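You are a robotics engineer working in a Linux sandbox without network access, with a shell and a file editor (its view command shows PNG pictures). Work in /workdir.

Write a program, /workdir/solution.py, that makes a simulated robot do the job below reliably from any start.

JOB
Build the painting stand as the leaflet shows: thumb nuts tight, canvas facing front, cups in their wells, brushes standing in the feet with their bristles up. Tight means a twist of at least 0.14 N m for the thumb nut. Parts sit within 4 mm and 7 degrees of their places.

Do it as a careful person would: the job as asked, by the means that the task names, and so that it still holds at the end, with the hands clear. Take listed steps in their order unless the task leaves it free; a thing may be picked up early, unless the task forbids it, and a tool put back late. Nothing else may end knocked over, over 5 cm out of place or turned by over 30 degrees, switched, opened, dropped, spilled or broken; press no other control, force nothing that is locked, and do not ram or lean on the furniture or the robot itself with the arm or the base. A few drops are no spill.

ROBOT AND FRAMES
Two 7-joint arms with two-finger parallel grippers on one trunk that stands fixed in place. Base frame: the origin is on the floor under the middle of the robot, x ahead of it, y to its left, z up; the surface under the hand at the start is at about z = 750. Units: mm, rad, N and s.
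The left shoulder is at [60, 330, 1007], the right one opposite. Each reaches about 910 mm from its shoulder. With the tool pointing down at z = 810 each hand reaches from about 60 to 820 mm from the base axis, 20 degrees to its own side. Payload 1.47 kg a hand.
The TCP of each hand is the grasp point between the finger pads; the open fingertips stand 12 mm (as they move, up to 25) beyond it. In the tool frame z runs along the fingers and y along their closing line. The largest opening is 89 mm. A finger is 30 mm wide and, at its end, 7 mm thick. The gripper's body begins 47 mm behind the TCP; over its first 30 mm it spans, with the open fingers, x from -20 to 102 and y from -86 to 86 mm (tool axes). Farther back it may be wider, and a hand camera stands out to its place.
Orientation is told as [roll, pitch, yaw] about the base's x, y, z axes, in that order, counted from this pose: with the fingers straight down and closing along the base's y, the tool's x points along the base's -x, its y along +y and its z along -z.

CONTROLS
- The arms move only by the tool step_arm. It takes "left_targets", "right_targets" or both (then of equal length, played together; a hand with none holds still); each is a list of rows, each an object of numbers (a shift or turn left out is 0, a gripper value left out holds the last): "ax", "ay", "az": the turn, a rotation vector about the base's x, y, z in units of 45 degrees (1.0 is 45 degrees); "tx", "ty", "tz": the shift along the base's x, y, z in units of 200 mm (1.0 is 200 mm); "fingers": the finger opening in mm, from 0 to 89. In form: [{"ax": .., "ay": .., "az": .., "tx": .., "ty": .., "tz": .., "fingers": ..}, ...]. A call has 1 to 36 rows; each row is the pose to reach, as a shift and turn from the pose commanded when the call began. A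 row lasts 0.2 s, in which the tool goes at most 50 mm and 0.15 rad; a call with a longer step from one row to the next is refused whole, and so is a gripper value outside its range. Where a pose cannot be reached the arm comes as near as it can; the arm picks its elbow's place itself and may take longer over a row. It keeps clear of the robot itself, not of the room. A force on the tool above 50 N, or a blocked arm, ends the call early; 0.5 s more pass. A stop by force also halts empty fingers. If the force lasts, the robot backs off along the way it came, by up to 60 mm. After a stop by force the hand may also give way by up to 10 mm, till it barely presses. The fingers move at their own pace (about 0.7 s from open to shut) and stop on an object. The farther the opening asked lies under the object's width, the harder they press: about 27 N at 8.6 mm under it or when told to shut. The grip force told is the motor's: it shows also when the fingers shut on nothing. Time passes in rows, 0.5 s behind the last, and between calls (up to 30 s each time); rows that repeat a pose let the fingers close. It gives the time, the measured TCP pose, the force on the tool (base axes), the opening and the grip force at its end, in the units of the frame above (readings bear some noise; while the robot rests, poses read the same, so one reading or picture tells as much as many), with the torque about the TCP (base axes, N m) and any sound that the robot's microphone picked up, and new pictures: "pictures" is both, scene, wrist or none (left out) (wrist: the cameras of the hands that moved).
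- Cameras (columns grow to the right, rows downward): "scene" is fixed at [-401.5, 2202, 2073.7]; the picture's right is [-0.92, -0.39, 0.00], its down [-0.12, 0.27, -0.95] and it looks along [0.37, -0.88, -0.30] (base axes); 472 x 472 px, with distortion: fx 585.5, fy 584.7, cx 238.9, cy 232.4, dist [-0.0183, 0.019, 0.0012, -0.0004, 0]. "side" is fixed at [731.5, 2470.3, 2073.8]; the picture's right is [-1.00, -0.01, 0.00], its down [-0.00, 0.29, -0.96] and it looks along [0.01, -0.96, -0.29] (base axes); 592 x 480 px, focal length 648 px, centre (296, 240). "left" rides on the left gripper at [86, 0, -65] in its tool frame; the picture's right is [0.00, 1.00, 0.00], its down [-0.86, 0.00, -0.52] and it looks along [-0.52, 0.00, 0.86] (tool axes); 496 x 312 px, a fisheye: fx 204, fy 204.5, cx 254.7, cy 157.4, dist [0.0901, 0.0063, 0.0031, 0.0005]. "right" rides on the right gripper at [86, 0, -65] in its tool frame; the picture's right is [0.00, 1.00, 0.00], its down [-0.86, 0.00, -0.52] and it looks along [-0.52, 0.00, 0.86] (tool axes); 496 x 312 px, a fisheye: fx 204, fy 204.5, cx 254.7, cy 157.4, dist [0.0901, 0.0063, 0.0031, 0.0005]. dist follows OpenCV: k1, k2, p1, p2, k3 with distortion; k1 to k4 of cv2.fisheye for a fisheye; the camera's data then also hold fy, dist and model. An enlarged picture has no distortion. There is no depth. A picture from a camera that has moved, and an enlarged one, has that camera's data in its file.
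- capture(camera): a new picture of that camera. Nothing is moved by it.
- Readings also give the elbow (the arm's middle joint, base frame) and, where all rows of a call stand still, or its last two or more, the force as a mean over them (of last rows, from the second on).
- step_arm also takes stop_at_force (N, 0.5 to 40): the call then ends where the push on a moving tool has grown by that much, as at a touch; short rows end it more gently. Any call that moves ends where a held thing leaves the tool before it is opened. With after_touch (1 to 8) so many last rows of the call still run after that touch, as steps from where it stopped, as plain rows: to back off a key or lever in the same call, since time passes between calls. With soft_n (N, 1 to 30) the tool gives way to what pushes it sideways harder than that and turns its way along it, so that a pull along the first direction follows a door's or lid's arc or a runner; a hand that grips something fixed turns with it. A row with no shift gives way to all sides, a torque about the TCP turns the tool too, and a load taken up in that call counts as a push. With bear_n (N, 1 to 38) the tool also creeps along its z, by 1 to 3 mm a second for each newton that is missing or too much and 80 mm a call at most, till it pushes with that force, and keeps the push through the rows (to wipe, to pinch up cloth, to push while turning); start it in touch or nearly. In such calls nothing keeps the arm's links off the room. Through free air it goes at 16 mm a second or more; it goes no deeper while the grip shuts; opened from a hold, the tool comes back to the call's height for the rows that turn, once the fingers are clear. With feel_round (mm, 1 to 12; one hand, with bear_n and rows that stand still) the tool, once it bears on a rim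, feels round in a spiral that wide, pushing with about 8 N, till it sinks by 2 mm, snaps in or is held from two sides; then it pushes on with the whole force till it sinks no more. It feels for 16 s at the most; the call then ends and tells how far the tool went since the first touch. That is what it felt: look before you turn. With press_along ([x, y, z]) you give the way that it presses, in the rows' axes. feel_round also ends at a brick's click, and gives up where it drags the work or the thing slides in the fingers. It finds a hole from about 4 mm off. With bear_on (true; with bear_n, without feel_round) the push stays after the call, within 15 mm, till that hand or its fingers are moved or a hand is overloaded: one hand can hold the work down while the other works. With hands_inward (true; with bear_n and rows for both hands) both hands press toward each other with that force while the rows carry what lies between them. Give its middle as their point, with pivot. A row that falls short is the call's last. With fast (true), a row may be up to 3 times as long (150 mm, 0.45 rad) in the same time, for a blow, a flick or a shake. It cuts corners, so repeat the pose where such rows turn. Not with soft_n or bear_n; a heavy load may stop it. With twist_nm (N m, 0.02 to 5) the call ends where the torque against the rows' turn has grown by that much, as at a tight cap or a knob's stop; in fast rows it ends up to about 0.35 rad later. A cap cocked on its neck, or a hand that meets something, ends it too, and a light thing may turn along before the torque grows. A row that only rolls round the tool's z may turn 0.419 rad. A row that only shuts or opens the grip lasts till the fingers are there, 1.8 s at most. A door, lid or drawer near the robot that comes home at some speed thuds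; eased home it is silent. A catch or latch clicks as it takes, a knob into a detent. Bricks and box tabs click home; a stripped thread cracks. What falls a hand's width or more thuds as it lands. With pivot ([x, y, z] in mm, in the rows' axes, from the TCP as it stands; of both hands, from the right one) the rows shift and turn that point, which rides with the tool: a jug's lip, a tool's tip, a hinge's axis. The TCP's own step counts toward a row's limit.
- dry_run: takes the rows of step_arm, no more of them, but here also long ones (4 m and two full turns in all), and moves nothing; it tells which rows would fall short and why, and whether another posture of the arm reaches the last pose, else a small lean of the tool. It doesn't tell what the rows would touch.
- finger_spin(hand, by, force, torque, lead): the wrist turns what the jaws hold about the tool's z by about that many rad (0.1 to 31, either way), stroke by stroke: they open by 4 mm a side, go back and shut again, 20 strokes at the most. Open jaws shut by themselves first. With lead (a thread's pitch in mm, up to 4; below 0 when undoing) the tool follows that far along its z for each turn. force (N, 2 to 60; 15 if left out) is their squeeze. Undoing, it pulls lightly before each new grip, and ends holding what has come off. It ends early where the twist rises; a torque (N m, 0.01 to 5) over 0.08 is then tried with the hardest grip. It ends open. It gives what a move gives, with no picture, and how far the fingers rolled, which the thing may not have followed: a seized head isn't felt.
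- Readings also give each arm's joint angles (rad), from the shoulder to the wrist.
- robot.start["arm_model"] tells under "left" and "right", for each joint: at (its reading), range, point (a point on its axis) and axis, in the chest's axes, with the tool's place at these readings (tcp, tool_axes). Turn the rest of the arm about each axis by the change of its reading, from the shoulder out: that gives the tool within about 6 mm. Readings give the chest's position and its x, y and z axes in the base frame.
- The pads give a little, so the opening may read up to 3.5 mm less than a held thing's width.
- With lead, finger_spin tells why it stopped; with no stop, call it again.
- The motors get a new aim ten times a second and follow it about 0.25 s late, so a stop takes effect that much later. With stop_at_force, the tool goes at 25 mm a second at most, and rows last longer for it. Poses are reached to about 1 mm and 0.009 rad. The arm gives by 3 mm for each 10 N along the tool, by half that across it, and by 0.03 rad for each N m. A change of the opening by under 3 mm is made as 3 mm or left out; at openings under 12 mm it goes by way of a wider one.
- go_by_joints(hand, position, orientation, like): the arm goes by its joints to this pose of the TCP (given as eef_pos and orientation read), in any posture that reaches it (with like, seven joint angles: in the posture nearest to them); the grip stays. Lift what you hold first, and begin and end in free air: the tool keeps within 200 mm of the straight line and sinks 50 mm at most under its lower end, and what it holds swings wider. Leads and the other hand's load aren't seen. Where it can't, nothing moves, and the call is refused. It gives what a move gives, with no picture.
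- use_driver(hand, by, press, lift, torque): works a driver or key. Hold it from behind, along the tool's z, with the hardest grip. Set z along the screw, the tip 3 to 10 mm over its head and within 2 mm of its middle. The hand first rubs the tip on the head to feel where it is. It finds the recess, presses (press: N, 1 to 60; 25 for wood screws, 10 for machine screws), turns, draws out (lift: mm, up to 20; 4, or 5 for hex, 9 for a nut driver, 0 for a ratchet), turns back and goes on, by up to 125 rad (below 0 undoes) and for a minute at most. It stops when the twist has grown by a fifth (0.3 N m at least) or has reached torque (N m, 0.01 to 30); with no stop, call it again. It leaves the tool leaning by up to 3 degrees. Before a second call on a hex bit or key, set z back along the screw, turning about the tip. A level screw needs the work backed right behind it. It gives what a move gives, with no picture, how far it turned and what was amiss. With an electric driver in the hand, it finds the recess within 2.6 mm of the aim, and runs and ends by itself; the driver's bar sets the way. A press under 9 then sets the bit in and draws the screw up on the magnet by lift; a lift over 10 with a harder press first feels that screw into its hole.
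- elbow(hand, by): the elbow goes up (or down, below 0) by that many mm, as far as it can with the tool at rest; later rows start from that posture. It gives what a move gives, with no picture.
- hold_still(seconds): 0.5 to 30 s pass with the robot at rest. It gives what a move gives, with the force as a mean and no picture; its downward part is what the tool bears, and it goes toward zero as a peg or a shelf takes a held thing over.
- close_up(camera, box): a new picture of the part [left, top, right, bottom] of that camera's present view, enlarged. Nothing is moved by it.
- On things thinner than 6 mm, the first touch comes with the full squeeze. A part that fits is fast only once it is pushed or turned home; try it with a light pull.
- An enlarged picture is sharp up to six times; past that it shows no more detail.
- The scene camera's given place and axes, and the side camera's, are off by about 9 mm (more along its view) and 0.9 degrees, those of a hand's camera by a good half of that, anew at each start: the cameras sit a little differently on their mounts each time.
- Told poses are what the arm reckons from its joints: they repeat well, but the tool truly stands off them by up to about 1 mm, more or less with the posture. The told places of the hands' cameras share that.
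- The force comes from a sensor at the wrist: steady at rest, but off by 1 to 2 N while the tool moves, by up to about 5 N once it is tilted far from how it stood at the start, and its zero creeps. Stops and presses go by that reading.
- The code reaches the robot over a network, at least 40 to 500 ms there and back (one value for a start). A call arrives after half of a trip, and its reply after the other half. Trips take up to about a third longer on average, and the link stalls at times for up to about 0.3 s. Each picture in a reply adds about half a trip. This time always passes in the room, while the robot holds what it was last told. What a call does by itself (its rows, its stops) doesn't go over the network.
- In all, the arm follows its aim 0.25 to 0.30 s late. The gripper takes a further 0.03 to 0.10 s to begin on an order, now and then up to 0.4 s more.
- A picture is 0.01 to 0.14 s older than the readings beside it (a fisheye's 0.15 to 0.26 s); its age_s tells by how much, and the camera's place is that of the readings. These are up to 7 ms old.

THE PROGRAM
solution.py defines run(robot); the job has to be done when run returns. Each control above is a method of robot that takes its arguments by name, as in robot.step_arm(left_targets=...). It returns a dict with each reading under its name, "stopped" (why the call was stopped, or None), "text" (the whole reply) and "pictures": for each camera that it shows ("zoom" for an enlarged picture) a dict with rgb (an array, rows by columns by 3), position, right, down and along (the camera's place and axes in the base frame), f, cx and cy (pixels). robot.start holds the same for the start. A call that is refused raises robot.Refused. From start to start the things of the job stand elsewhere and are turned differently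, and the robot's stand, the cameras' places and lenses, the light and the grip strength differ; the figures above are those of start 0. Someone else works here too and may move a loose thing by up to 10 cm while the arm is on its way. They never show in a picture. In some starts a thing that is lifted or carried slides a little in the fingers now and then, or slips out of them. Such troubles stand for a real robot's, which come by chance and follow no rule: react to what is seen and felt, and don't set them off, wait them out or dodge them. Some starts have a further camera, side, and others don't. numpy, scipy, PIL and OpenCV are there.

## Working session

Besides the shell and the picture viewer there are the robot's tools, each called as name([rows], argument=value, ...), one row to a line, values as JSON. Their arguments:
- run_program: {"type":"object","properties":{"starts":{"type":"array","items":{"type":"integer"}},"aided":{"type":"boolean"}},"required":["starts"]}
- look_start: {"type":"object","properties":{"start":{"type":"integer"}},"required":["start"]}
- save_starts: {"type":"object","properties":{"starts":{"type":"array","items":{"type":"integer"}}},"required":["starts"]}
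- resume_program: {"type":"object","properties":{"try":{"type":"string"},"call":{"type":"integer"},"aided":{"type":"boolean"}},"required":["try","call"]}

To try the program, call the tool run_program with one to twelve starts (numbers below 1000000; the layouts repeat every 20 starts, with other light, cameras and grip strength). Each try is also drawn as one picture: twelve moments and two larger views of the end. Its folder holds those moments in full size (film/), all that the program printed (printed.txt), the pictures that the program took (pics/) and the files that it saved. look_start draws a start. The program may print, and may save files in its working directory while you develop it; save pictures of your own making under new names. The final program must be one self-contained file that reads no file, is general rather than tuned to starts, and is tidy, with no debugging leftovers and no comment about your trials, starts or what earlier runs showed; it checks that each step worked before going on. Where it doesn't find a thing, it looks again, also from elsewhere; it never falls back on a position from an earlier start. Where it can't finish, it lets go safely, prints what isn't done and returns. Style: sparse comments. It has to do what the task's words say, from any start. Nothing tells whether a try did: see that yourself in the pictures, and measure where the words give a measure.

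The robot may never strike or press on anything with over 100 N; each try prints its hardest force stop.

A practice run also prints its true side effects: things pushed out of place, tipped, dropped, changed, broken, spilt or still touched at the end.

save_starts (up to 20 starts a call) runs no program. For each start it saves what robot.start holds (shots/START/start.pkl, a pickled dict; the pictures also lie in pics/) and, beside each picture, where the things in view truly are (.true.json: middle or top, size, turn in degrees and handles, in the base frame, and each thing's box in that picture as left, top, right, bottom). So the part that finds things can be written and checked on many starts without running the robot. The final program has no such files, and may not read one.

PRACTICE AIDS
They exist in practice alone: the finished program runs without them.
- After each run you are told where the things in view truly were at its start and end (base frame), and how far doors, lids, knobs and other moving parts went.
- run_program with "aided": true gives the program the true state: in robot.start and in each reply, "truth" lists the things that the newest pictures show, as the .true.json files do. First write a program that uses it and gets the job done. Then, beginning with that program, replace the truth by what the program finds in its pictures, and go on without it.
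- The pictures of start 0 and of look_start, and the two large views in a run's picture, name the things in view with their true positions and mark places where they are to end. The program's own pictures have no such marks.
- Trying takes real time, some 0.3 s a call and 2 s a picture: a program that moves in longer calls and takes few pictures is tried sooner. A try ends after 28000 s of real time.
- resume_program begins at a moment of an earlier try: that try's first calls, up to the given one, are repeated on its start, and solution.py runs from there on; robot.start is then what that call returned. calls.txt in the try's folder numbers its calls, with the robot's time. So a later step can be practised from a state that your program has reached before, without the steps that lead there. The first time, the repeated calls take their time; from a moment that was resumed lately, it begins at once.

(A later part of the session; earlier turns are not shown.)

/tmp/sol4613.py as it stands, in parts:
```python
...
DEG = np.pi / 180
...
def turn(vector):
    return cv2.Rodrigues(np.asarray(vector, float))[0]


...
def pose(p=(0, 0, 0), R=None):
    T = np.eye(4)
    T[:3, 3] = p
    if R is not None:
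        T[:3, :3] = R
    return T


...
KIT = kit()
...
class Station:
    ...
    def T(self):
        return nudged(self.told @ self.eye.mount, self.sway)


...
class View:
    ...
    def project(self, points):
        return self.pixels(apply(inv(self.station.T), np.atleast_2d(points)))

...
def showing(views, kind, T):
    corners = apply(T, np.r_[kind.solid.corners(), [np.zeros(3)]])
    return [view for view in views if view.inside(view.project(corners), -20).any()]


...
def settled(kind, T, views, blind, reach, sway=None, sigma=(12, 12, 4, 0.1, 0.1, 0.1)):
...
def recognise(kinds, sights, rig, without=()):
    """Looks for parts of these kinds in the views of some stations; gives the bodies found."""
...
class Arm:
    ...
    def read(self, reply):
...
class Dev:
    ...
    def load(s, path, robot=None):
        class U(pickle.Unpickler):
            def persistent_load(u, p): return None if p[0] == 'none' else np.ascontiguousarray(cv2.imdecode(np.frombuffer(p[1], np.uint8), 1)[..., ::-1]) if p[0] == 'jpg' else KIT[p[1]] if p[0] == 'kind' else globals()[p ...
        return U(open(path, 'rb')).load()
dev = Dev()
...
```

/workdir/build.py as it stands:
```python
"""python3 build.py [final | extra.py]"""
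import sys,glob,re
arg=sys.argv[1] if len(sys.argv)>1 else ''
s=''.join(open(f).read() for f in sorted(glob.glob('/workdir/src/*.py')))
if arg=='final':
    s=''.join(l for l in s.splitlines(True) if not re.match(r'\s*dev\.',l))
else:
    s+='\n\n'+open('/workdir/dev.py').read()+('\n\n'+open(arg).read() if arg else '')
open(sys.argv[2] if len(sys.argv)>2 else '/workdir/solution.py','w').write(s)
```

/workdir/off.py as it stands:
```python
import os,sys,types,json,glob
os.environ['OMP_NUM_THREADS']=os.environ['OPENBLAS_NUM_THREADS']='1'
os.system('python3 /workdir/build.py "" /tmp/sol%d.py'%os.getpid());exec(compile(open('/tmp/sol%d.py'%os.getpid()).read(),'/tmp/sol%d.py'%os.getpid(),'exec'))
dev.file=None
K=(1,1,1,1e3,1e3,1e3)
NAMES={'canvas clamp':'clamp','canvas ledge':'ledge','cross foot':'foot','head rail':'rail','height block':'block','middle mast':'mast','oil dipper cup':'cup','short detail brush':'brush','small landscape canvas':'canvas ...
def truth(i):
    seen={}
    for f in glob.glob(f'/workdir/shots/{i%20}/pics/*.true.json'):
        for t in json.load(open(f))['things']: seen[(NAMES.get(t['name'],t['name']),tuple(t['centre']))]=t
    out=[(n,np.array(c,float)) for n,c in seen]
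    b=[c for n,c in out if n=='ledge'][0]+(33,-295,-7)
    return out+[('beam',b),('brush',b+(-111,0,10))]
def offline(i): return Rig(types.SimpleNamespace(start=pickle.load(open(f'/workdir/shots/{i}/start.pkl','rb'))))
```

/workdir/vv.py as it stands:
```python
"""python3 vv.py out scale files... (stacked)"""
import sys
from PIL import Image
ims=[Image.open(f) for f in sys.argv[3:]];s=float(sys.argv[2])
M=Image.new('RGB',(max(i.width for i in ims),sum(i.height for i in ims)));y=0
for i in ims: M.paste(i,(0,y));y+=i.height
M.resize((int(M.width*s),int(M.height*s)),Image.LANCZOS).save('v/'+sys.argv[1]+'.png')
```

View /workdir/v/a.png

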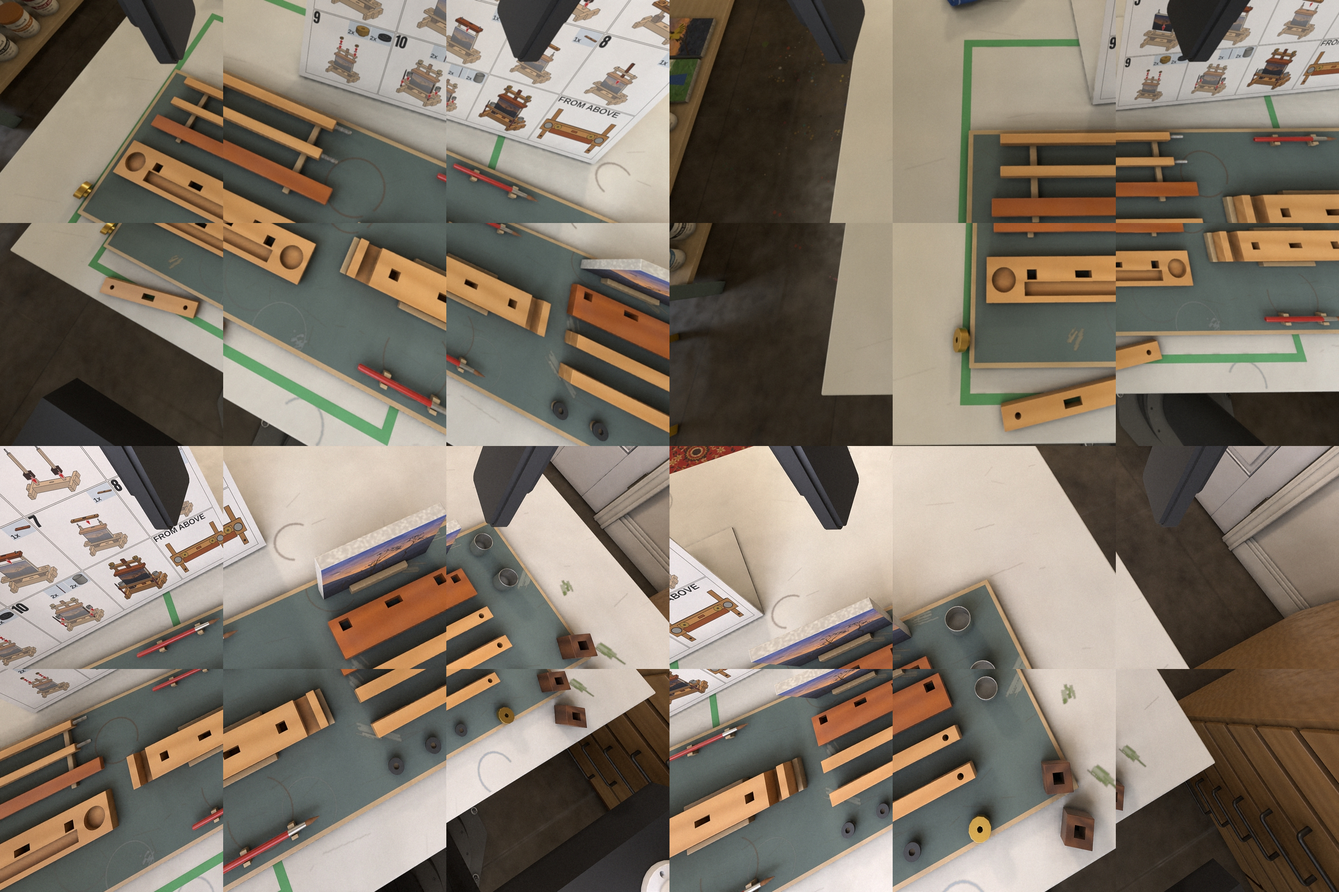

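```bash
cd /workdir && cat src/35_find.py; cat t_rec.py
```

```text
# ---------------------------------------------------------------- finding parts in pictures

CELL = 2.0
SURE, LIKELY = 0.8, 0.55
FLAT = (6, 6, 0.1, 1e-4, 1e-4, 0.1)


def up_to(axis):
    """A turn that brings this axis of a part to the top."""
    return spin(np.pi * X) if axis[2] < -0.9 else spin(unit(cross(axis, Z)) * angle(axis, Z))


class Chart:
    """The views of one station laid flat on a level plane: colours, and how the edges run."""

    def __init__(self, views, level, low, high):
        self.station, self.level, self.low = views[0].station, level, np.asarray(low, float)
        x, y = np.meshgrid(*[np.arange(a, b, CELL) for a, b in zip(low, high)], indexing='ij')
        points = np.c_[x.ravel(), y.ravel(), np.full(x.size, level)]
        layers, depth = np.zeros(x.shape + (5,), np.float32), np.zeros(x.shape)
        for view in views:
            uv = view.project(points)
            blur = 0.4 * CELL * view.f[0] / (self.station.T[2, 3] - level)
            rgb = cv2.remap(cv2.GaussianBlur(view.rgb.astype(np.float32), (0, 0), blur),
                            uv.reshape(*x.shape, 2).astype(np.float32), None, cv2.INTER_LINEAR)
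            log = np.log(rgb + 30)
            log = 2 * log - log.mean(2, keepdims=True)
            gx, gy = cv2.Sobel(log, -1, 0, 1) / 4, cv2.Sobel(log, -1, 1, 0) / 4
            xx, yy, xy = (gx * gx).mean(2), (gy * gy).mean(2), (gx * gy).mean(2)
            inside = cv2.distanceTransform(view.inside(uv).reshape(x.shape).astype(np.uint8), cv2.DIST_C, 3)
            better = inside > np.maximum(depth, 1)
            layers[better] = np.dstack([rgb, np.dstack([xx - yy, 2 * xy]) / (xx + yy + 0.15 ** 2)[..., None]])[better]
            depth[better] = inside[better]
        self.rgb, self.edges = layers[..., :3], cv2.GaussianBlur(layers[..., 3:], (0, 0), 0.7)

    def colour(self, paint):
        if paint == 'linen':
            return sky_blue(self.rgb, self.station.eye.tint)
        like = likeness(self.rgb, paint, self.station.eye.tint)
        if paint == 'steel':
            grey = self.rgb.mean(2) + 5
            like = like * np.clip(np.log(cv2.medianBlur(grey.clip(0, 255).astype(np.uint8), 25) / grey + 1e-3) / 0.2, 0, 1)
        return like

    def suggest(self, kind, rest, ground, most=5):
        """Rough poses at which the part, lying with that axis up, would match, each with its merit."""
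        R = up_to(rest)
        corners = apply(R, kind.solid.corners())
        top, length = corners[:, 2].max(), norm(corners[:, :2]).max()
        P, tangent, out, weight, sort = kind.seen_from(3000 * rest + 1e-3, 6000)
        P, tangent = (apply(R, v) @ (1, 1j, 0) for v in (P, tangent))
        normal = 1j * tangent * np.sign((apply(R, out) @ (1, -1j, 0) * 1j * tangent).real)
        weight = weight * np.where(sort == 0, 1, 0.4)
        weight, painted = weight / weight.sum(), (sort == 0) / max((sort == 0).sum(), 1)
        eye = self.station.T[:3, 3]
        z = 0.7 * kind.perch - corners[:, 2].min()
        scale = (eye[2] - self.level) / (eye[2] - self.level + 14 - z - top)
        half = int(scale * (length + 6) / CELL) + 1
        layers = np.dstack([self.edges, self.colour(kind.paint)]).astype(np.float32)
        layers = cv2.copyMakeBorder(layers, half, half, half, half, cv2.BORDER_CONSTANT)
        upright = kind.round and abs(rest[2]) > 0.9
        yaws = np.linspace(0, np.pi, 1 if upright else int(np.pi * length / 6) + 3, endpoint=False)
        best, best_yaw = np.full(self.rgb.shape[:2], -9.0), np.zeros(self.rgb.shape[:2])
        for yaw in yaws:
            spun = np.exp(1j * yaw)
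            cells = [(scale * (P + d * normal) * spun / CELL).round() for d in (0, -3, 4)]
            rows, columns = (int(max(np.abs(f(c)).max() for c in cells)) for f in (np.real, np.imag))
            pattern = np.zeros((2 * rows + 1, 2 * columns + 1, 3), np.float32)
            double = (normal * spun) ** 2 * weight
            for cell, layer, amount in ((0, 0, double.real), (0, 1, double.imag), (1, 2, 0.4 * painted),
                                        (2, 2, (1.5 if kind.paint == 'linen' else -0.2) * painted)):
                np.add.at(pattern[..., layer], (cells[cell].real.astype(int) + rows, cells[cell].imag.astype(int) + columns), amount)
            merit = cv2.matchTemplate(layers[half - rows:len(layers) - half + rows, half - columns:layers.shape[1] - half + columns],
                                      pattern, cv2.TM_CCORR)
            best_yaw[merit > best] = yaw
            best = np.maximum(best, merit)
        peaks = np.argwhere(best >= cv2.dilate(best, np.ones((13, 13))))
        found = []
        for i, j in peaks[np.argsort(-best[tuple(peaks.T)])[:most]]:
            xy = eye[:2] + (self.low + CELL * np.array([i, j]) - eye[:2]) / scale
            found.append((best[i, j], pose(np.r_[xy, ground(xy) + z], turn(best_yaw[i, j] * Z)) @ R))
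        return found


@functools.cache
def lookalikes(kind):
    """The turns that leave a part's rough outline as it is but not the part itself."""
    size, found = kind.high - kind.low, []
    for R in sorted(Rotation.create_group('O').as_matrix().round(), key=lambda R: -np.trace(R)):
        T = pose(kind.heart) @ pose(R=R) @ pose(-kind.heart)
        if (np.abs(np.log(np.abs(R) @ size / size)) < 0.4).all() and not any(
                np.allclose(T, F @ S, atol=1e-6) for F in found for S in kind.turns):
            found.append(T)
    return found


def showing(views, kind, T):
    corners = apply(T, np.r_[kind.solid.corners(), [np.zeros(3)]])
    return [view for view in views if view.inside(view.project(corners), -20).any()]


def painting(T, views, blind):
    """How much of the canvas's front is blue, and how much brighter its upper half, the sky, is; None if unseen."""
    grid = np.array([(-8, y, z) for y in range(-66, 67, 12) for z in range(-42, 43, 12)])
    points, colours, heights = apply(T, grid), [np.zeros((0, 3))], []
    for view in views:
        eye, uv = view.station.T[:3, 3], view.project(points)
        seen = view.inside(uv) & ~(blind + view.station.blind).hides(points, eye)
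        if seen.any() and unit(eye - T[:3, 3]) @ T[:3, 0] < -0.15:
            colours.append(view.sample(uv[seen][None])[0])
            heights += list(grid[seen, 2])
    rgb, upper = np.concatenate(colours), np.array(heights) > 0
    if min(upper.sum(), (~upper).sum()) < 8:
        return None
    return sky_blue(rgb, views[0].station.eye.tint).mean(), np.log((rgb[upper].mean() + 5) / (rgb[~upper].mean() + 5))


def filling(kind, T, views, blind):
    """How well the colours inside the part's outline suit it."""
    points, like = apply(T, kind.core), [np.zeros(0)]
    for view in views:
        uv = view.project(points)
        seen = view.inside(uv) & ~(blind + view.station.blind).hides(points, view.station.T[:3, 3])
        if seen.any():
            like.append(likeness(view.sample(uv[seen][None])[0], kind.paint, view.station.eye.tint))
    like = np.concatenate(like)
    return np.minimum(3 * like, 1).mean() if len(like) else 0.0


def settled(kind, T, views, blind, reach, sway=None, sigma=(12, 12, 4, 0.1, 0.1, 0.1)):
    body, views = Body(kind, T, sigma), showing(views, kind, T)
    body.traces = fit([body], views, blind + kind.props_at(T), reach, sway) if views else []
    if kind.name == 'canvas':
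        blue, sky = painting(body.T, views, blind) or (0.05, 0.02 * body.T[2, 2])
        body.score *= min(0.6 + 2 * blue, 1.15)
        body.worth += body.count * min(blue, 0.3) * (2 + np.sign(sky))
    else:
        filled = filling(kind, body.T, views, blind)
        body.worth -= body.count * max(0.8 - filled, 0)
        body.score -= max(0.8 - filled, 0)
    return body


def askew(kind, T):
    """Twists to the ways in which a part seen at T might lie instead: higher, lower, or leaning on something."""
    way = kind.way(T)
    if (kind.high - kind.low).max() > 60:
        shifts, leans = [13 * way], [22 * way, 45 * way, 13 * cross(Z, way)]
    else:
        shifts, leans = [], [26 * turn(a * DEG * Z) @ way for a in (0, 45, 90, 135)]
    return [side * twist for side in (1, -1) for twist in [np.r_[shift, 0, 0, 0] for shift in shifts + [6 * Z]]
            + [np.r_[0, 0, 0, lean * DEG] for lean in leans]]


def best_pose(kind, T, views, blind, sway, thorough):
    """The pose near T that the views bear out best. Its lead tells by how much it beats the lookalikes."""
    best = settled(kind, T, views, blind, 9, sway)
    for twist in askew(kind, T) if thorough else ():
        if best.score < 0.9:
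            best = max(best, settled(kind, nudged(T, twist), views, blind, 8, sway), key=lambda b: b.worth)
    rivals = [best]
    if best.score > 0.35:
        rivals += [settled(kind, best.T @ F, views, blind, 5, sway) for F in lookalikes(kind)[1:]]
    best.worth += 0.01 * best.count
    rivals.sort(key=lambda b: -b.worth)
    rivals[0].lead = rivals[0].worth - rivals[1].worth if len(rivals) > 1 else np.inf
    return rivals[0]


def laid_flat(kind, T, level):
    """The nearest pose in which the part rests squarely at that level."""
    axis = np.argmax(np.abs(T[2, :3]))
    up = T[:3, axis] * np.sign(T[2, axis])
    flat = nudged(T, np.r_[0, 0, 0, unit(cross(up, Z)) * angle(up, Z)])
    return raised(flat, level - apply(flat, kind.solid.corners())[:, 2].min())


def grounded(body, views, blind, sway, ground):
    """The body lying flat on the board, the table or its props, if the views allow that."""
    kind = body.shape
    corners = apply(body.T, kind.solid.corners())
    levels = {ground((corner + body.T[:3, 3]) / 2) + perch for corner in corners for perch in (0, kind.perch)}
    flats = [settled(kind, laid_flat(kind, body.T, level), views, blind, 4, sway, FLAT)
             for level in levels if abs(level - corners[:, 2].min()) < 10]
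    flat = max(flats, key=lambda b: b.worth, default=None)
    if flat is None or flat.score < body.score - 0.06:
        return body
    flat.flat, flat.lead = True, body.lead
    return flat


def overlap(kind, T, others):
    """Whether the part would take up room that one of the others has."""
    return kind.solid.grown(-2).at(T).gap(Boxes.join(o.solid.at(at) for o, at in others), 1) < -0.5


def recognise(kinds, sights, rig, without=()):
    """Looks for parts of these kinds in the views of some stations; gives the bodies found."""
    views = sum(sights, [])
    level = rig.middle[2] + 10
    charts = []
    for sight in filter(None, sights):
        beam, station = Body(rig.beam.kind, rig.beam.T, (0.01, 0.01, 0.01, 1e-5, 1e-5, 1e-5)), sight[0].station
        fit([beam], showing(sight, beam.shape, beam.T), rig.blind(rig.beam), 6, (1.0, 0.004))
        dev.log('registered', station.sway * dev.K, beam.score, beam.count, level=1)
        if beam.score > 0.7:
            station.told = station.T @ inv(station.eye.mount)
        station.sway, below = np.zeros(6), station.T[:2, 3]
        charts.append(Chart(sight, level, below - (250, 230), below + (330, 230)))
    known = [(p.kind, p.T) for p in rig.parts if p not in without]
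    wanted, found, tried, doubtful = list(kinds), [], {}, []

    def taken():
        return known + [(b.shape, b.T) for b in found]

    def examine(kind, T, thorough):
        blind = Boxes.join([rig.hiding] + [k.opaque.at(at) for k, at in taken()])
        body = best_pose(kind, T, views, blind, (0.4, 0.0007), thorough)
        if body.score > 0.45:
            body = grounded(body, views, blind, (0.6, 0.0015), rig.ground)
        lowest = apply(body.T, kind.solid.corners())[:, 2].min()
        return body if lowest > rig.middle[2] - BOARD - 7 and body.count > 50 else None

    def accept(bodies, least):
        for body in sorted(bodies, key=lambda b: 0.15 * (abs(b.T[2, :3] @ b.shape.rests[0]) < 0.5) - b.score):
            if body.score > least and body.shape in wanted and not overlap(body.shape, body.T, taken()):
                wanted.remove(body.shape)
                found.append(body)

    for thorough in (False, True):
        for kind in dict.fromkeys(wanted):
            hints = [hint for rest in (kind.rests[1:] if thorough else kind.rests[:1]) for chart in charts
                     for hint in chart.suggest(kind, rest, rig.ground)]
            tried[kind] = sorted(tried.get(kind, []) + hints, key=lambda hint: -hint[0])
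            seen = []
            for merit, T in tried[kind]:
                if kind not in wanted or len(seen) > 3 + wanted.count(kind):
                    break
                if overlap(kind, T, taken()) or any(norm(T[:3, 3] - S[:3, 3]) < 12 and abs(T[2, :3] @ S[2, :3]) > 0.9 for S in seen):
                    continue
                seen.append(T)
                if thorough and not kind.perch:
                    T = raised(T, rig.middle[2] - BOARD / 2 - rig.ground(T[:3, 3]))
                body = examine(kind, T, thorough)
                dev.log('   try', kind.name, thorough, float(merit), T[:3, 3].round(), *([body.T[:3, 3].round(), body.score, body.count, body.lead] if body else []), level=1)
                if body:
                    doubtful.append(body)
                    odd = kind.paint == 'steel' and abs(body.T[2, 2]) < 0.5 or kind.name == 'block' and not body.flat
                    accept([body], SURE + 0.1 * odd)
    accept(doubtful, LIKELY)
    return found
exec(open('/workdir/off.py').read())
import time
dev.verbose=int(os.environ.get('V',0))
for i in map(int,sys.argv[1:]):
    rig,sights=dev.load(sorted(glob.glob(f'runs/01[34]_start{i}/k*_survey.pkl'))[-1]);t=time.process_time()
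    rig.beam.T=pose(rig.beam.place,turn(turn_of(rig.beam.T)[2]*Z));rig.furnish()
    found=recognise(STOCK,sights,rig)
    tr=truth(i);out=[]
    for b in found:
        n=b.shape.name;ds=[b.T[:3,3]-c for m,c in tr if m==n];d=min(ds,key=norm) if ds else np.zeros(3)
        if norm(d)>3.5 or b.score<.75 or b.lead<12 or not b.flat: out.append('%s%s %.2f/%d%s'%(n,'' if norm(d)<3.5 else '!!'+str(d.round().astype(int).tolist()),b.score,min(b.lead,999),'' if b.flat else ' up'+str(b.T[2,:3].round(1).tolist())))
    print(i,'%.0fs'%(time.process_time()-t),len(found),'MISS',[k.name for k in set(STOCK) if STOCK.count(k)>[b.shape for b in found].count(k)],' | '.join(out))
    if os.environ.get('D'):
        dev.calls=i;os.chdir('/tmp');dev.draw('rec',[t for b in found for t in b.traces],[v for v in sum(sights,[]) if any(t.view is v for b in found if b.shape.name in os.environ['D'] for t in b.traces)],4);os.chdir('/workdir')
```

```bash
cd /workdir && cat > t_nut.py <<'E'
exec(open('off.py').read())
rig,sights=dev.load('runs/016_start3/k0094_survey.pkl')
dev.verbose=1
found=recognise([KIT['nut']]*2,sights,rig)
print([(b.T[:3,3],b.score) for b in found],rig.middle)
T0=pose(rig.middle+(-97,428,1),turn(np.pi/2*X))
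ims=[]
for v in showing(sum(sights,[]),KIT['nut'],T0):
    u,w=v.project(T0[:3,3])[0].astype(int)
    ims.append(cv2.resize(cv2.getRectSubPix(v.rgb,(120,120),(float(u),float(w))),(420,420),interpolation=cv2.INTER_CUBIC)[::-1,::-1])
Image.fromarray(np.hstack(ims)).save('v/a.png')
for s in (1,-1):
  for t in (0,15,30,-15,-30):
    b=settled(KIT['nut'],pose(T0[:3,3],turn((s*90+t)*DEG*X)),sum(sights,[]),rig.hiding,9,(.4,.0007));print(s,t,b.T[:3,3],b.T[:3,2],round(b.score,2),round(b.count))
E
python3 t_nut.py | cut -c1-150
```

```text
[0 0s c1] registered [-0.48  0.54  1.55  2.94  1.5  -1.82] 0.97 391.97
[0 0s c1] registered [-0.38  0.38  0.14  1.44  1.17 -1.89] 0.95 410.43
[0 0s c1] registered [ 0.05  0.35  0.38 -3.03 -0.5  -0.84] 0.96 407.81
[0 0s c1] registered [-0.14  0.11  0.23 -2.11  0.56 -0.94] 0.90 241.07
[0 0s c1]    try nut False 1.06 [ 407. -243.  769.] [ 406. -241.  769.] 0.90 177.83 36.82
[0 0s c1]    try nut False 0.68 [422. 518. 757.] [419. 523. 757.] 0.44 259.51 19.91
[0 0s c1]    try nut False 0.55 [491. 468. 769.] [491. 468. 774.] 0.36 186.45 5.01
[0 0s c1]    try nut False 0.54 [487. 262. 769.] [489. 263. 771.] 0.30 272.96 inf
[0 0s c1]    try nut False 0.49 [372. 311. 757.] [369. 313. 756.] 0.25 190.45 inf
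[0 0s c2]    try nut True 0.68 [422. 518. 763.] [419. 523. 757.] 0.43 259.51 24.80
[0 0s c3]    try nut True 0.62 [470. 400. 769.] [469. 397. 768.] 0.80 195.10 98.08
[(array([ 405.98, -240.89,  769.49]), np.float64(0.8980032081955287)), (array([468.8 , 397.46, 767.76]), np.float64(0.802216350128775))] [524.15  70.5
1 0 [425.49 502.71 763.37] [-0.11 -0.99  0.08] -0.36 185
1 15 [428.13 501.87 764.34] [-0.01 -0.99 -0.13] -0.38 174
1 30 [424.55 504.27 760.91] [-0.   -0.86 -0.52] -0.22 154
1 -15 [425.52 503.47 757.62] [ 0.16 -0.95  0.26] -0.37 162
1 -30 [427.56 501.56 763.79] [ 0.   -0.83  0.56] -0.37 216
-1 0 [427.17 505.65 758.24] [-0.01  1.    0.09] -0.12 158
-1 15 [425.38 502.5  761.13] [-0.01  0.99  0.11] -0.19 170
-1 30 [423.67 502.56 758.7 ] [0.04 0.96 0.26] -0.1 171
-1 -15 [427.29 500.83 762.86] [ 0.04  0.95 -0.3 ] -0.32 210
-1 -30 [426.98 501.27 761.67] [-0.02  0.83 -0.55] -0.34 210
```

View /workdir/v/a.png

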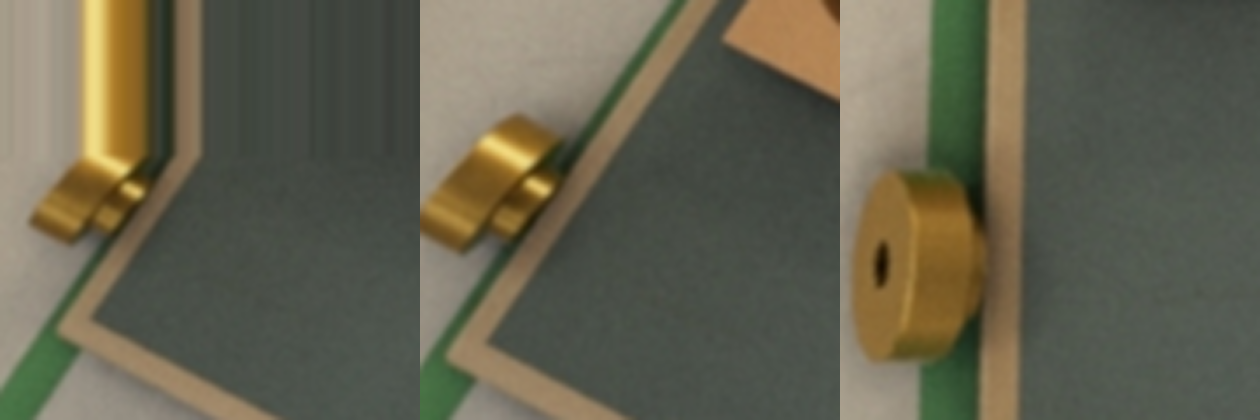

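```bash
cd /workdir && f(){ sed -n "/===== $2/,/===== $3/p" runs/016_start$1/log.txt | grep "$4" | cut -c1-${5:-200}; }; f 6 'left brush' zzz 'plan\|take\|down\|gripped\|insp'; echo; f 8 'right brush' zzz 'plan\|take\|down\|gripped\|off\|measure' 170 | head -14; echo;  f 11 'left brush' zzz 'plan\|gripped'|head -2; f 3 'left brush' zzz 'plan\|gripped'; f 8 mast left 'plan\|gripped\|down\|take\|measure' 150; f 3 mast left plan; f 11 mast left plan; grep "found brush" runs/016_start6/log.txt
```

```text
[1240 2049s c438] plan brush left direct cost 3.96 tip [ 0. -0. -9.] w 7.20 pick z [-0.    0.5  -0.87] put z [ 0.61  0.61 -0.5 ] x [0.35 0.35 0.87]
[1246 2061s c438] take brush [ 1.   -2.36  0.01  0.12 -0.   -0.5 ] 0.98
[1249 2065s c438] down stopped in row 1 (le [-0.29 -5.18  9.05  3.29  4.32 -2.67] [-0.9  0.4  0. ]
[1258 2077s c439] inspect brush [  -0.62    1.81   -0.01    0.3  -785.4    -1.67] 0.72 0.18 True
[1258 2077s c441] plan brush left direct cost 4.16 tip [ 0. -0. -9.] w 7.20 pick z [ 0.    0.5  -0.87] put z [ 0.61  0.61 -0.5 ] x [-0.35 -0.35 -0.87]
[1262 2082s c441] take brush [-0.42 -0.05 -0.   -0.01 -0.    0.26] 0.67
[1265 2087s c441] down stopped in row 1 (le [ 0.46 -4.54  6.76  1.41  1.73  0.87] [-0.9  0.3 -0.2]
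[1275 2103s c442] inspect brush [   0.54    0.39    0.      0.55 -785.4     1.45] 0.72 0.19 True
[1275 2103s c444] plan brush right direct cost 4.30 tip [ 0.  0. -9.] w 7.20 pick z [-0.    0.5  -0.87] put z [ 0.75  0.43 -0.5 ] x [-0.43 -0.25 -0.87]
[1284 2119s c444] take brush [ 0.37  0.27 -0.   -0.01 -0.   -3.34] 0.97
[1287 2125s c444] down None [ 0.8  -0.39  0.17 -3.59 -1.74  2.9 ] [ 0.3  0.1 -0.5]
[1288 2126s c444] gripped 6.80 [-0.1  0.2 -0.4] [0.02 0.02 0.01]
[1314 2157s c449] plan brush right direct cost 4.25 tip [ 0.  0. -9.] w 7.20 pick z [-0.    0.5  -0.87] put z [ 0.61 -0.61 -0.5 ] x [-0.35  0.35 -0.87]
[1320 2167s c449] take brush [-0.23  1.98  0.   -0.01  0.   -9.55] 0.71
[1323 2172s c449] down stopped in row 1 (ri [ 0.37 -3.52  6.96 -0.57  2.6  -0.61] [ 0.5  0.3 -0.5]
[1339 2199s c451] inspect brush [   0.01   -1.87    0.     -2.95 -785.4     8.21] 0.78 0.23 True
[1339 2199s c452] plan brush right direct cost 4.32 tip [ 0.  0. -9.] w 7.20 pick z [-0.    0.5  -0.87] put z [ 0.61 -0.61 -0.5 ] x [ 0.35 -0.35  0.87]
[1347 2210s c452] take brush [-0.34  2.24  0.03  0.15 -0.   -3.79] 0.71
[1350 2215s c452] down stopped in row 1 (ri [ 0.48 -3.18  5.42  2.27  4.32 -0.07] [ 0.2  0.2 -0.8]
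[1364 2240s c454] inspect brush [   0.49   -1.63   -0.03   -4.63 -785.39   -4.78] 0.80 0.29 True
[1364 2240s c455] plan brush right direct cost 4.59 tip [0. 6. 1.] w 7.20 pick z [-0. -0. -1.] put z [-0.  1.  0.] x [-0. -0.  1.]
[1372 2252s c456] take brush [-0.89  1.04  0.01  0.05 -0.   -5.04] 0.83
[1375 2257s c456] down None [ 0.18  0.05  0.13 -0.07 -2.    0.44] [-1.   0.4 -0.5]
[1376 2258s c456] gripped 6.80 [ 0.2  0.1 -0.2] [-0.05 -0.14  0.02]

[1477 2334s c562] plan brush right direct cost 4.46 tip [ -1.   2. -17.] w 7.20 pick z [-0.    0.71 -0.71] put z [ 0.18 -0.68 -0.71] x [-0.18  0.68 -0.71]
[1484 2345s c562] take brush [ 2.64  0.68 -0.    0.01 -0.   -6.26] 0.98
[1487 2350s c562] down None [-0.43 -0.57  0.02 -0.4   1.42  0.16] [-0.7  0.   0.3]
[1488 2351s c562] gripped 6.90 [-0.5  0.1  0.1] [-0.08 -0.09  0.02]
[1496 2359s c563] measure [0.92] brush [  0.3   0.6  -0.2 -11.9  -4.6   0. ] 0.92 beam [ 0.9  1.7  0.   6.1 -0.  -1.4] 0.82 post [ 0.7  0.9 -0.4  6.2 -0.1  3.9] 0.52 foot
[1501 2370s c569] measure [0.93] brush [  0.    0.2  -0.1 -13.2  -3.9   0. ] 0.93 beam [ 0.2 -0.2 -0.  -0.1 -0.6  0.4] 0.77 post [ 0.2 -0.2  0.1 -0.2 -0.7 -1.3] 0.33 foot
[1501 2370s c569] off [0.12 0.39 0.46] [13.39  2.58 -2.69]
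[1505 2373s c570] measure [0.93] brush [  0.    0.4  -0.3 -13.7  -3.4   0. ] 0.93 beam [ 0.1  0.2  0.1  0.5 -0.2 -0.4] 0.79 post [ 0.1  0.1  0.1  0.4 -0.2 -0. ] 0.33 foot
[1505 2373s c570] off [-0.18  1.28  0.32] [15.15  4.2   0.9 ]
[1509 2375s c570] measure [0.96] brush [ -0.4  -0.   -0.1 -14.   -3.1   0.1] 0.96 beam [-0.2 -0.2  0.1 -0.3  0.4 -0.2] 0.81 post [-0.1 -0.1  0.1 -0.2  0.4  0. ] 0.36 foot
[1509 2375s c570] off [0.22 0.86 0.26] [14.66 -0.35  0.26]
[1519 2389s c570] measure [0.96] brush [  0.    0.3  -0.2 -11.5  -2.9  -0. ] 0.96 beam [-0.   0.2 -0.2  0.4 -0.1 -0.2] 0.80 post [-0.1  0.1 -0.3  0.3  0.1 -1.3] 0.34 foot
[1519 2389s c570] off [-0.84  1.15  0.04] [14.82  6.33  2.22]
[1523 2391s c570] measure [0.95] brush [ -0.1  -0.1   0.3 -11.1  -2.7   0. ] 0.95 beam [-0.   0.   0.1  0.2  0.4 -0.4] 0.79 post [-0.   0.   0.1  0.1  0.6 -0.4] 0.35 foot

[898 1556s c285] plan brush left direct cost 3.98 tip [ 0.  0. -9.] w 7.20 pick z [-0.    0.5  -0.87] put z [ 0.43  0.75 -0.5 ] x [0.25 0.43 0.87]
[908 1573s c285] gripped 6.80 [-3.2 -0.6  0.8] [-0.01 -0.02 -0.09]
[1237 1612s c324] plan brush left direct cost 3.55 tip [ 1.  3. -0.] w 7.20 pick z [-0.    0.26 -0.97] put z [ 0.48  0.84 -0.26] x [0.13 0.22 0.97]
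[1248 1631s c325] gripped 6.80 [0.3 0.  0.1] [-0.01  0.03  0.  ]
[1268 1660s c329] plan brush right direct cost 4.38 tip [ -3.   3. -15.] w 7.20 pick z [-0.    0.79 -0.61] put z [ 0.43 -0.43 -0.79] x [-0.56  0.56 -0.61]
[1280 1679s c330] gripped 6.80 [-0.4  0.2 -0.3] [ 0.02 -0.01  0.01]
[1120 1512s c393] plan mast left direct cost 7.30 tip [  3.   0. 105.] w 20.00 pick z [-0.   -0.26 -0.97] put z [ 0.97  0.   -0.26] x [-0.26 -0.   -0.
[1127 1523s c394] take mast [ 0.6  -0.47  0.01 -0.02 -0.01  1.24] 0.96
[1130 1528s c394] down None [-0.36 -0.    0.18  1.82  0.   -2.97] [ 0.   0.4 -0.3]
[1131 1529s c394] gripped 20.00 [-0.2  0.6 -0.2] [-0.07  0.    0.  ]
[1136 1536s c394] measure [0.7, 0.7, 0.76] mast [ 2.5  0.   6.  -1.9 33.8 -1. ] 0.76 post [ 0. -0.  0.  0.  0.  0.] 0.00 post [0. 0. 0. 0. 0. 0.] 0.00
[1143 1545s c394] measure [0.89] mast [-0.7 -0.9 -0.9 31.3 -0.4  1.5] 0.89 
[1151 1555s c394] set down [ 0.52 -0.67  0.   -0.   -0.   -3.05] 0.81
[1151 1555s c395] plan mast left direct cost 8.51 tip [  0.   0. 106.] w 20.00 pick z [-0. -0. -1.] put z [1. 0. 0.] x [ 0.  0. -1.]
[1156 1562s c395] take mast [-0.34 -6.58  0.02 -0.02 -0.   -0.37] 0.96
[1159 1567s c395] down None [ 0.13  0.04 -0.49 -1.98  0.01 -2.96] [0.  0.1 0.2]
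[1160 1568s c395] gripped 20.00 [-0.1  0.   1.1] [0.15 0.02 0.04]
[1166 1577s c395] measure [0.66, 0.65, 0.86] mast [  6.8   0.2   7.8  -2.2 -12.    0.2] 0.86 post [ 0. -0.  0.  0.  0.  0.] 0.00 post [0. 0. 0. 0. 0. 
[1172 1586s c396] measure [0.53, 0.53, 0.96] mast [-0.9  7.4  6.5 16.5 -0.3 -3.2] 0.96 
[1180 1596s c396] set down [-0.68  0.45  0.    0.   -0.    3.72] 0.96
[1180 1596s c396] plan mast right direct cost 8.79 tip [  0.   0. 106.] w 20.00 pick z [ 0.  0. -1.] put z [1. 0. 0.] x [ 0.  0. -1.]
[1188 1607s c396] take mast [ 1.46  1.59 -0.01  0.08 -0.02  0.46] 0.96
[1191 1611s c396] down None [-0.51  0.66  0.15 -0.08  1.02 -2.14] [ 0.1 -0.6  1.3]
[1192 1612s c396] gripped 10.80 [ 0.  -0.8  1.2] [ 0.1  -0.04  0.02]
[743 802s c103] plan mast left direct cost 7.48 tip [  3.   0. 105.] w 20.00 pick z [-0.   -0.26 -0.97] put z [ 0.97  0.   -0.26] x [-0.26 -0.   -0.97]
[567 740s c96] plan mast left direct cost 7.86 tip [  3.  -0. 105.] w 20.00 pick z [-0.   -0.26 -0.97] put z [ 0.97 -0.   -0.26] x [ 0.26 -0.    0.97]
[82 90s c40] found brush [311.88  20.82 772.72] [1. 0. 0.] 0.99 0.26 True True
[82 90s c40] found brush [536.03  20.99 772.71] [ 1. -0.  0.] 0.99 0.26 True True
```

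```bash
cd /workdir && python3 vv.py a 0.6 $(ls runs/016_start6/d124[0-9]_take.jpg runs/016_start6/d132[0-3]_take.jpg) $(ls runs/016_start8/d1[45][0-9][0-9]_measure.jpg | awk -F'/d' '$2+0>1490' | head -2)
```

```text
(no output)
```

View /workdir/v/a.png

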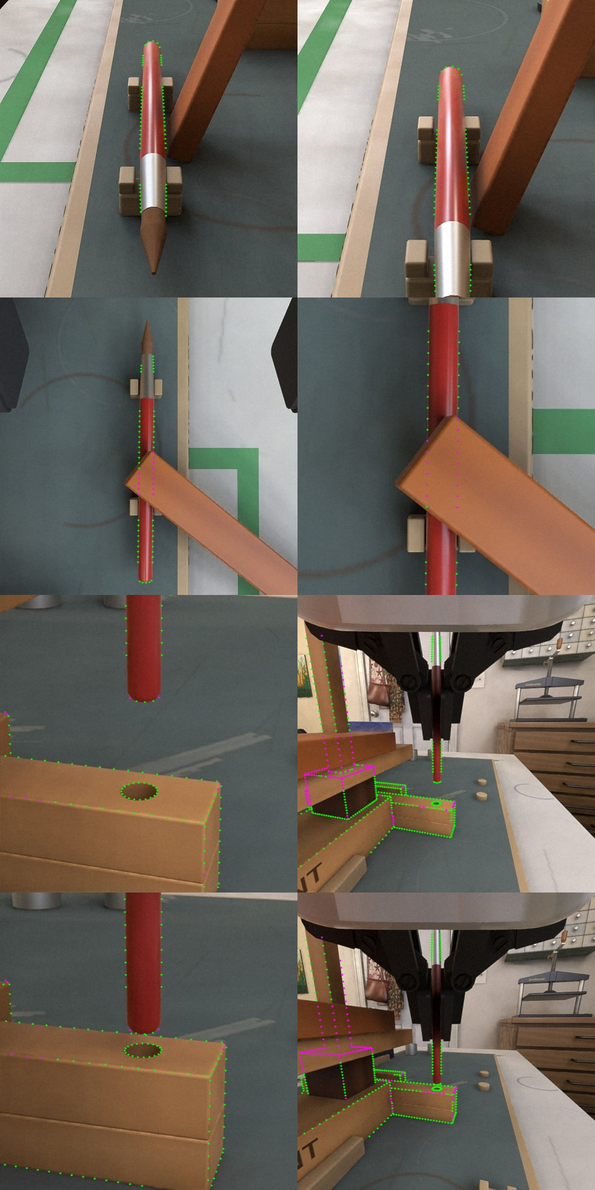

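```bash
cd /workdir && f(){ sed -n "/===== $2/,/===== $3/p" runs/016_start$1/log.txt | grep "$4" | cut -c1-${5:-200}; }; f 3 'right foot' 'left post' 'plan\|gripped\|off\|desc\|wig\|watched' 130 | head -20; f 6 'left block' 'right block' 'plan\|take\|insp\|found'; f 8 'right block' ledge 'plan\|take\|insp\|found\|down'; f 8 ledge canvas 'off\|desc\|TROU' | head -5;  f 6 ledge canvas 'plan\|measure' 150; python3 vv.py a 0.5 $(ls runs/016_start3/d0[23][0-9][0-9]_measure.jpg | sed -n 4p) runs/016_start6/d036[5-7]_take.jpg $(ls runs/016_start6/d0[45][0-9][0-9]_measure.jpg | awk -F'/d' '$2+0>505' | head -1) runs/016_start8/d032[0-9]_take.jpg
```

```text
[189 227s c52] plan foot right direct cost 3.32 tip [52.  0. -9.] w 18.00 pick z [ 0. -0. -1.] put z [ 0.  0. -1.] x [1. 0. 0.]
[200 243s c52] gripped 18.00 [ 0.2 -0.4  0.4] [-0.04  0.02  0.01]
[211 256s c53] watched True [524.9  92.5 869. ] [-0.   -0.69 -0.72]
[219 259s c53] off [0.04 0.97 0.31 0.04 0.65 0.27] [ 6.29  0.79 -6.63]
[227 262s c53] off [0.04 0.1  0.12 0.04 0.27 0.4 ] [-0.54 -5.89  3.46]
[229 267s c53] descent True left 19.45 [ 0.1 -0.2  0. ] [ 0.01 -0.03  0.  ]
[230 271s c53] wiggled 19.15 [0.9 1.2 2.3]
[232 273s c53] descent True left 18.75 [0.  0.1 0.7] [-0.04 -0.06  0.  ]
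[240 275s c54] off [ 0.14 -0.67 -2.38  0.17 -0.51 -0.71] [  2.37 -34.69   3.24]
[248 278s c54] off [ 0.43  0.46  0.05  0.43  0.57 -0.42] [6.76 9.76 2.38]
[256 282s c54] off [-0.12  0.02 -0.33 -0.12 -0.03  0.03] [ 1.88 -7.46 -0.89]
[258 285s c54] descent True left 18.99 [-0.2  0.2  0.4] [-0.03 -0.02  0.  ]
[259 289s c54] wiggled 18.74 [-0.3 -0.2  2.8]
[261 291s c54] descent True left 18.29 [ 0.2 -0.1  0.8] [-0.02  0.03  0.  ]
[269 293s c55] off [ 0.22  0.08 -2.46  0.25  0.12 -0.65] [  3.41 -37.71   0.81]
[277 296s c55] off [ 0.48 -0.24  0.22  0.48 -0.28 -0.3 ] [-0.   10.91 -0.79]
[285 299s c55] off [-0.2  -0.09 -0.59 -0.2  -0.06 -0.54] [-3.   -1.08  0.59]
[287 302s c55] descent True left 19.26 [-0.9 -0.2  0.3] [ 0.   -0.03  0.01]
[288 306s c55] wiggled 18.86 [-0.2  0.2  2.6]
[290 309s c55] descent True left 18.41 [-0.1 -0.5  0.6] [0.03 0.   0.  ]
[359 454s c79] plan block right direct cost 2.67 tip [ 2. -0. -2.] w 32.00 pick z [ 0.17  0.58 -0.79] put z [ 0.61  0.   -0.79] x [-0.79 -0.   -0.61]
[367 470s c79] take block [ 3.55  3.3   0.15 -0.1   0.35 60.88] 0.33
[373 480s c80] inspect block [ 2.77  1.7   0.09 -0.   -0.    3.11] 0.43 0.15 True
[391 500s c81] found block [ 295.81 -404.29  765.15] [-0. -0.  1.] 0.96 0.19 True True
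[391 500s c84] plan block right direct cost 2.64 tip [ 2. -0. -2.] w 32.00 pick z [ 0.17  0.59 -0.79] put z [ 0.61  0.   -0.79] x [-0.79 -0.   -0.61]
[395 511s c85] take block [ 1.2   2.88  0.24  0.02  0.08 97.39] 0.32
[401 519s c86] inspect block [ 1.22  0.08 10.56 -5.63  2.7  -5.07] 0.60 0.24 False
[401 519s c89] plan block right direct cost 1.95 tip [0. 0. 0.] w 32.00 pick z [-0.59  0.17 -0.79] put z [ 0.61  0.   -0.79] x [-0.79 -0.   -0.61]
[405 528s c89] take block [-0.75  0.67  1.27  2.82 -9.41  8.04] 0.94
[322 409s c60] plan block right direct cost 2.08 tip [0. 0. 0.] w 32.00 pick z [-0.6   0.1  -0.79] put z [-0.    0.61 -0.79] x [ 0.   -0.79 -0.61]
[329 422s c61] take block [ 1.83  0.81 -1.36 -0.4  -2.37  0.18] 0.91
[332 426s c61] down stopped in row 1 (ri [ 4.63 -0.98  7.09  0.65  3.85  1.4 ] [ 0.2 -0.4  1.3]
[340 436s c62] inspect block [-0.88  0.66  1.35  0.4   2.37 -0.02] 0.71 0.41 True
[340 436s c63] plan block right direct cost 2.54 tip [-0. -4.  5.] w 32.00 pick z [ 0.1   0.6  -0.79] put z [-0.    0.61 -0.79] x [ 0.   -0.79 -0.61]
[344 442s c63] take block [ 0.86 -0.07 -1.07 -2.71 -0.73  1.51] 0.96
[347 447s c63] down None [ 0.52 -1.36  1.74  0.34 -4.5  -0.55] [-0.6 -0.5  6.7]
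[369 469s c64] found block [ 521.82 -360.73  776.95] [-0. -0.  1.] 0.97 0.24 True True
[369 469s c66] plan block right direct cost 2.32 tip [ 0.  2. -2.] w 32.00 pick z [ 0.6  -0.08 -0.79] put z [-0.    0.61 -0.79] x [ 0.   -0.79 -0.61]
[374 478s c66] take block [ 2.34  0.29 -0.85  0.18  1.33 -4.75] 0.94
[377 482s c66] down None [ 0.12  0.22 -0.41  2.38 -0.16  0.46] [-0.5 -0.4  0.6]
[449 568s c72] off [-0.13  0.89  0.05 -0.56  0.89 -0.15] [ 1.53 -5.77 -3.25]
[457 571s c72] off [-0.53  0.14 -0.09  0.32  0.13  0.29] [-2.85  0.39  6.4 ]
[465 575s c73] off [ 0.23 -0.16 -0.39 -0.12 -0.16 -0.1 ] [-2.2  -0.79 -2.62]
[467 588s c73] TROUBLE ledge the ledge is not between the fingers
[645 839s c182] TROUBLE ledge no loose ledge is to be found
[484 636s c97] plan ledge left direct cost 5.37 tip [-24.  -9.   4.] w 7.50 pick z [-0.  0. -1.] put z [ 0.  0. -1.] x [ 0. -1. -0.]
[502 661s c97] measure [0.78, 0.81] ledge [-0.7 -0.2 -2.9 -3.2  5.3  2.5] 0.81 post [0. 0. 0. 0. 0. 0.] 0.00 post [0. 0. 0. 0. 0. 0.] 0.00 beam [0. 0.
[514 674s c101] measure [0.5, 0.51, 0.51] ledge [-0.1  0.3 -0.4 -1.   3.7  0.4] 0.50 post [ 1.  -2.   0.9 -0.9  1.9 -4.4] 0.70 post [ 0.8 -2.2  0.7 -0
[522 679s c104] measure [0.51, 0.51, 0.52] ledge [-0.1 -0.1  0.5 -0.1  4.3  0. ] 0.51 post [ 0.1  0.3  0.2  0.2 -0.  -0.6] 0.67 post [ 0.   0.3  0.2  
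[530 686s c107] measure [0.51, 0.54, 0.59] ledge [-0.2  0.2 -0.4 -2.9 18.3 -0.7] 0.59 post [-0.2  0.7 -1.   0.7 -2.2 -0.3] 0.66 post [-0.2  0.8 -0.8 -
```

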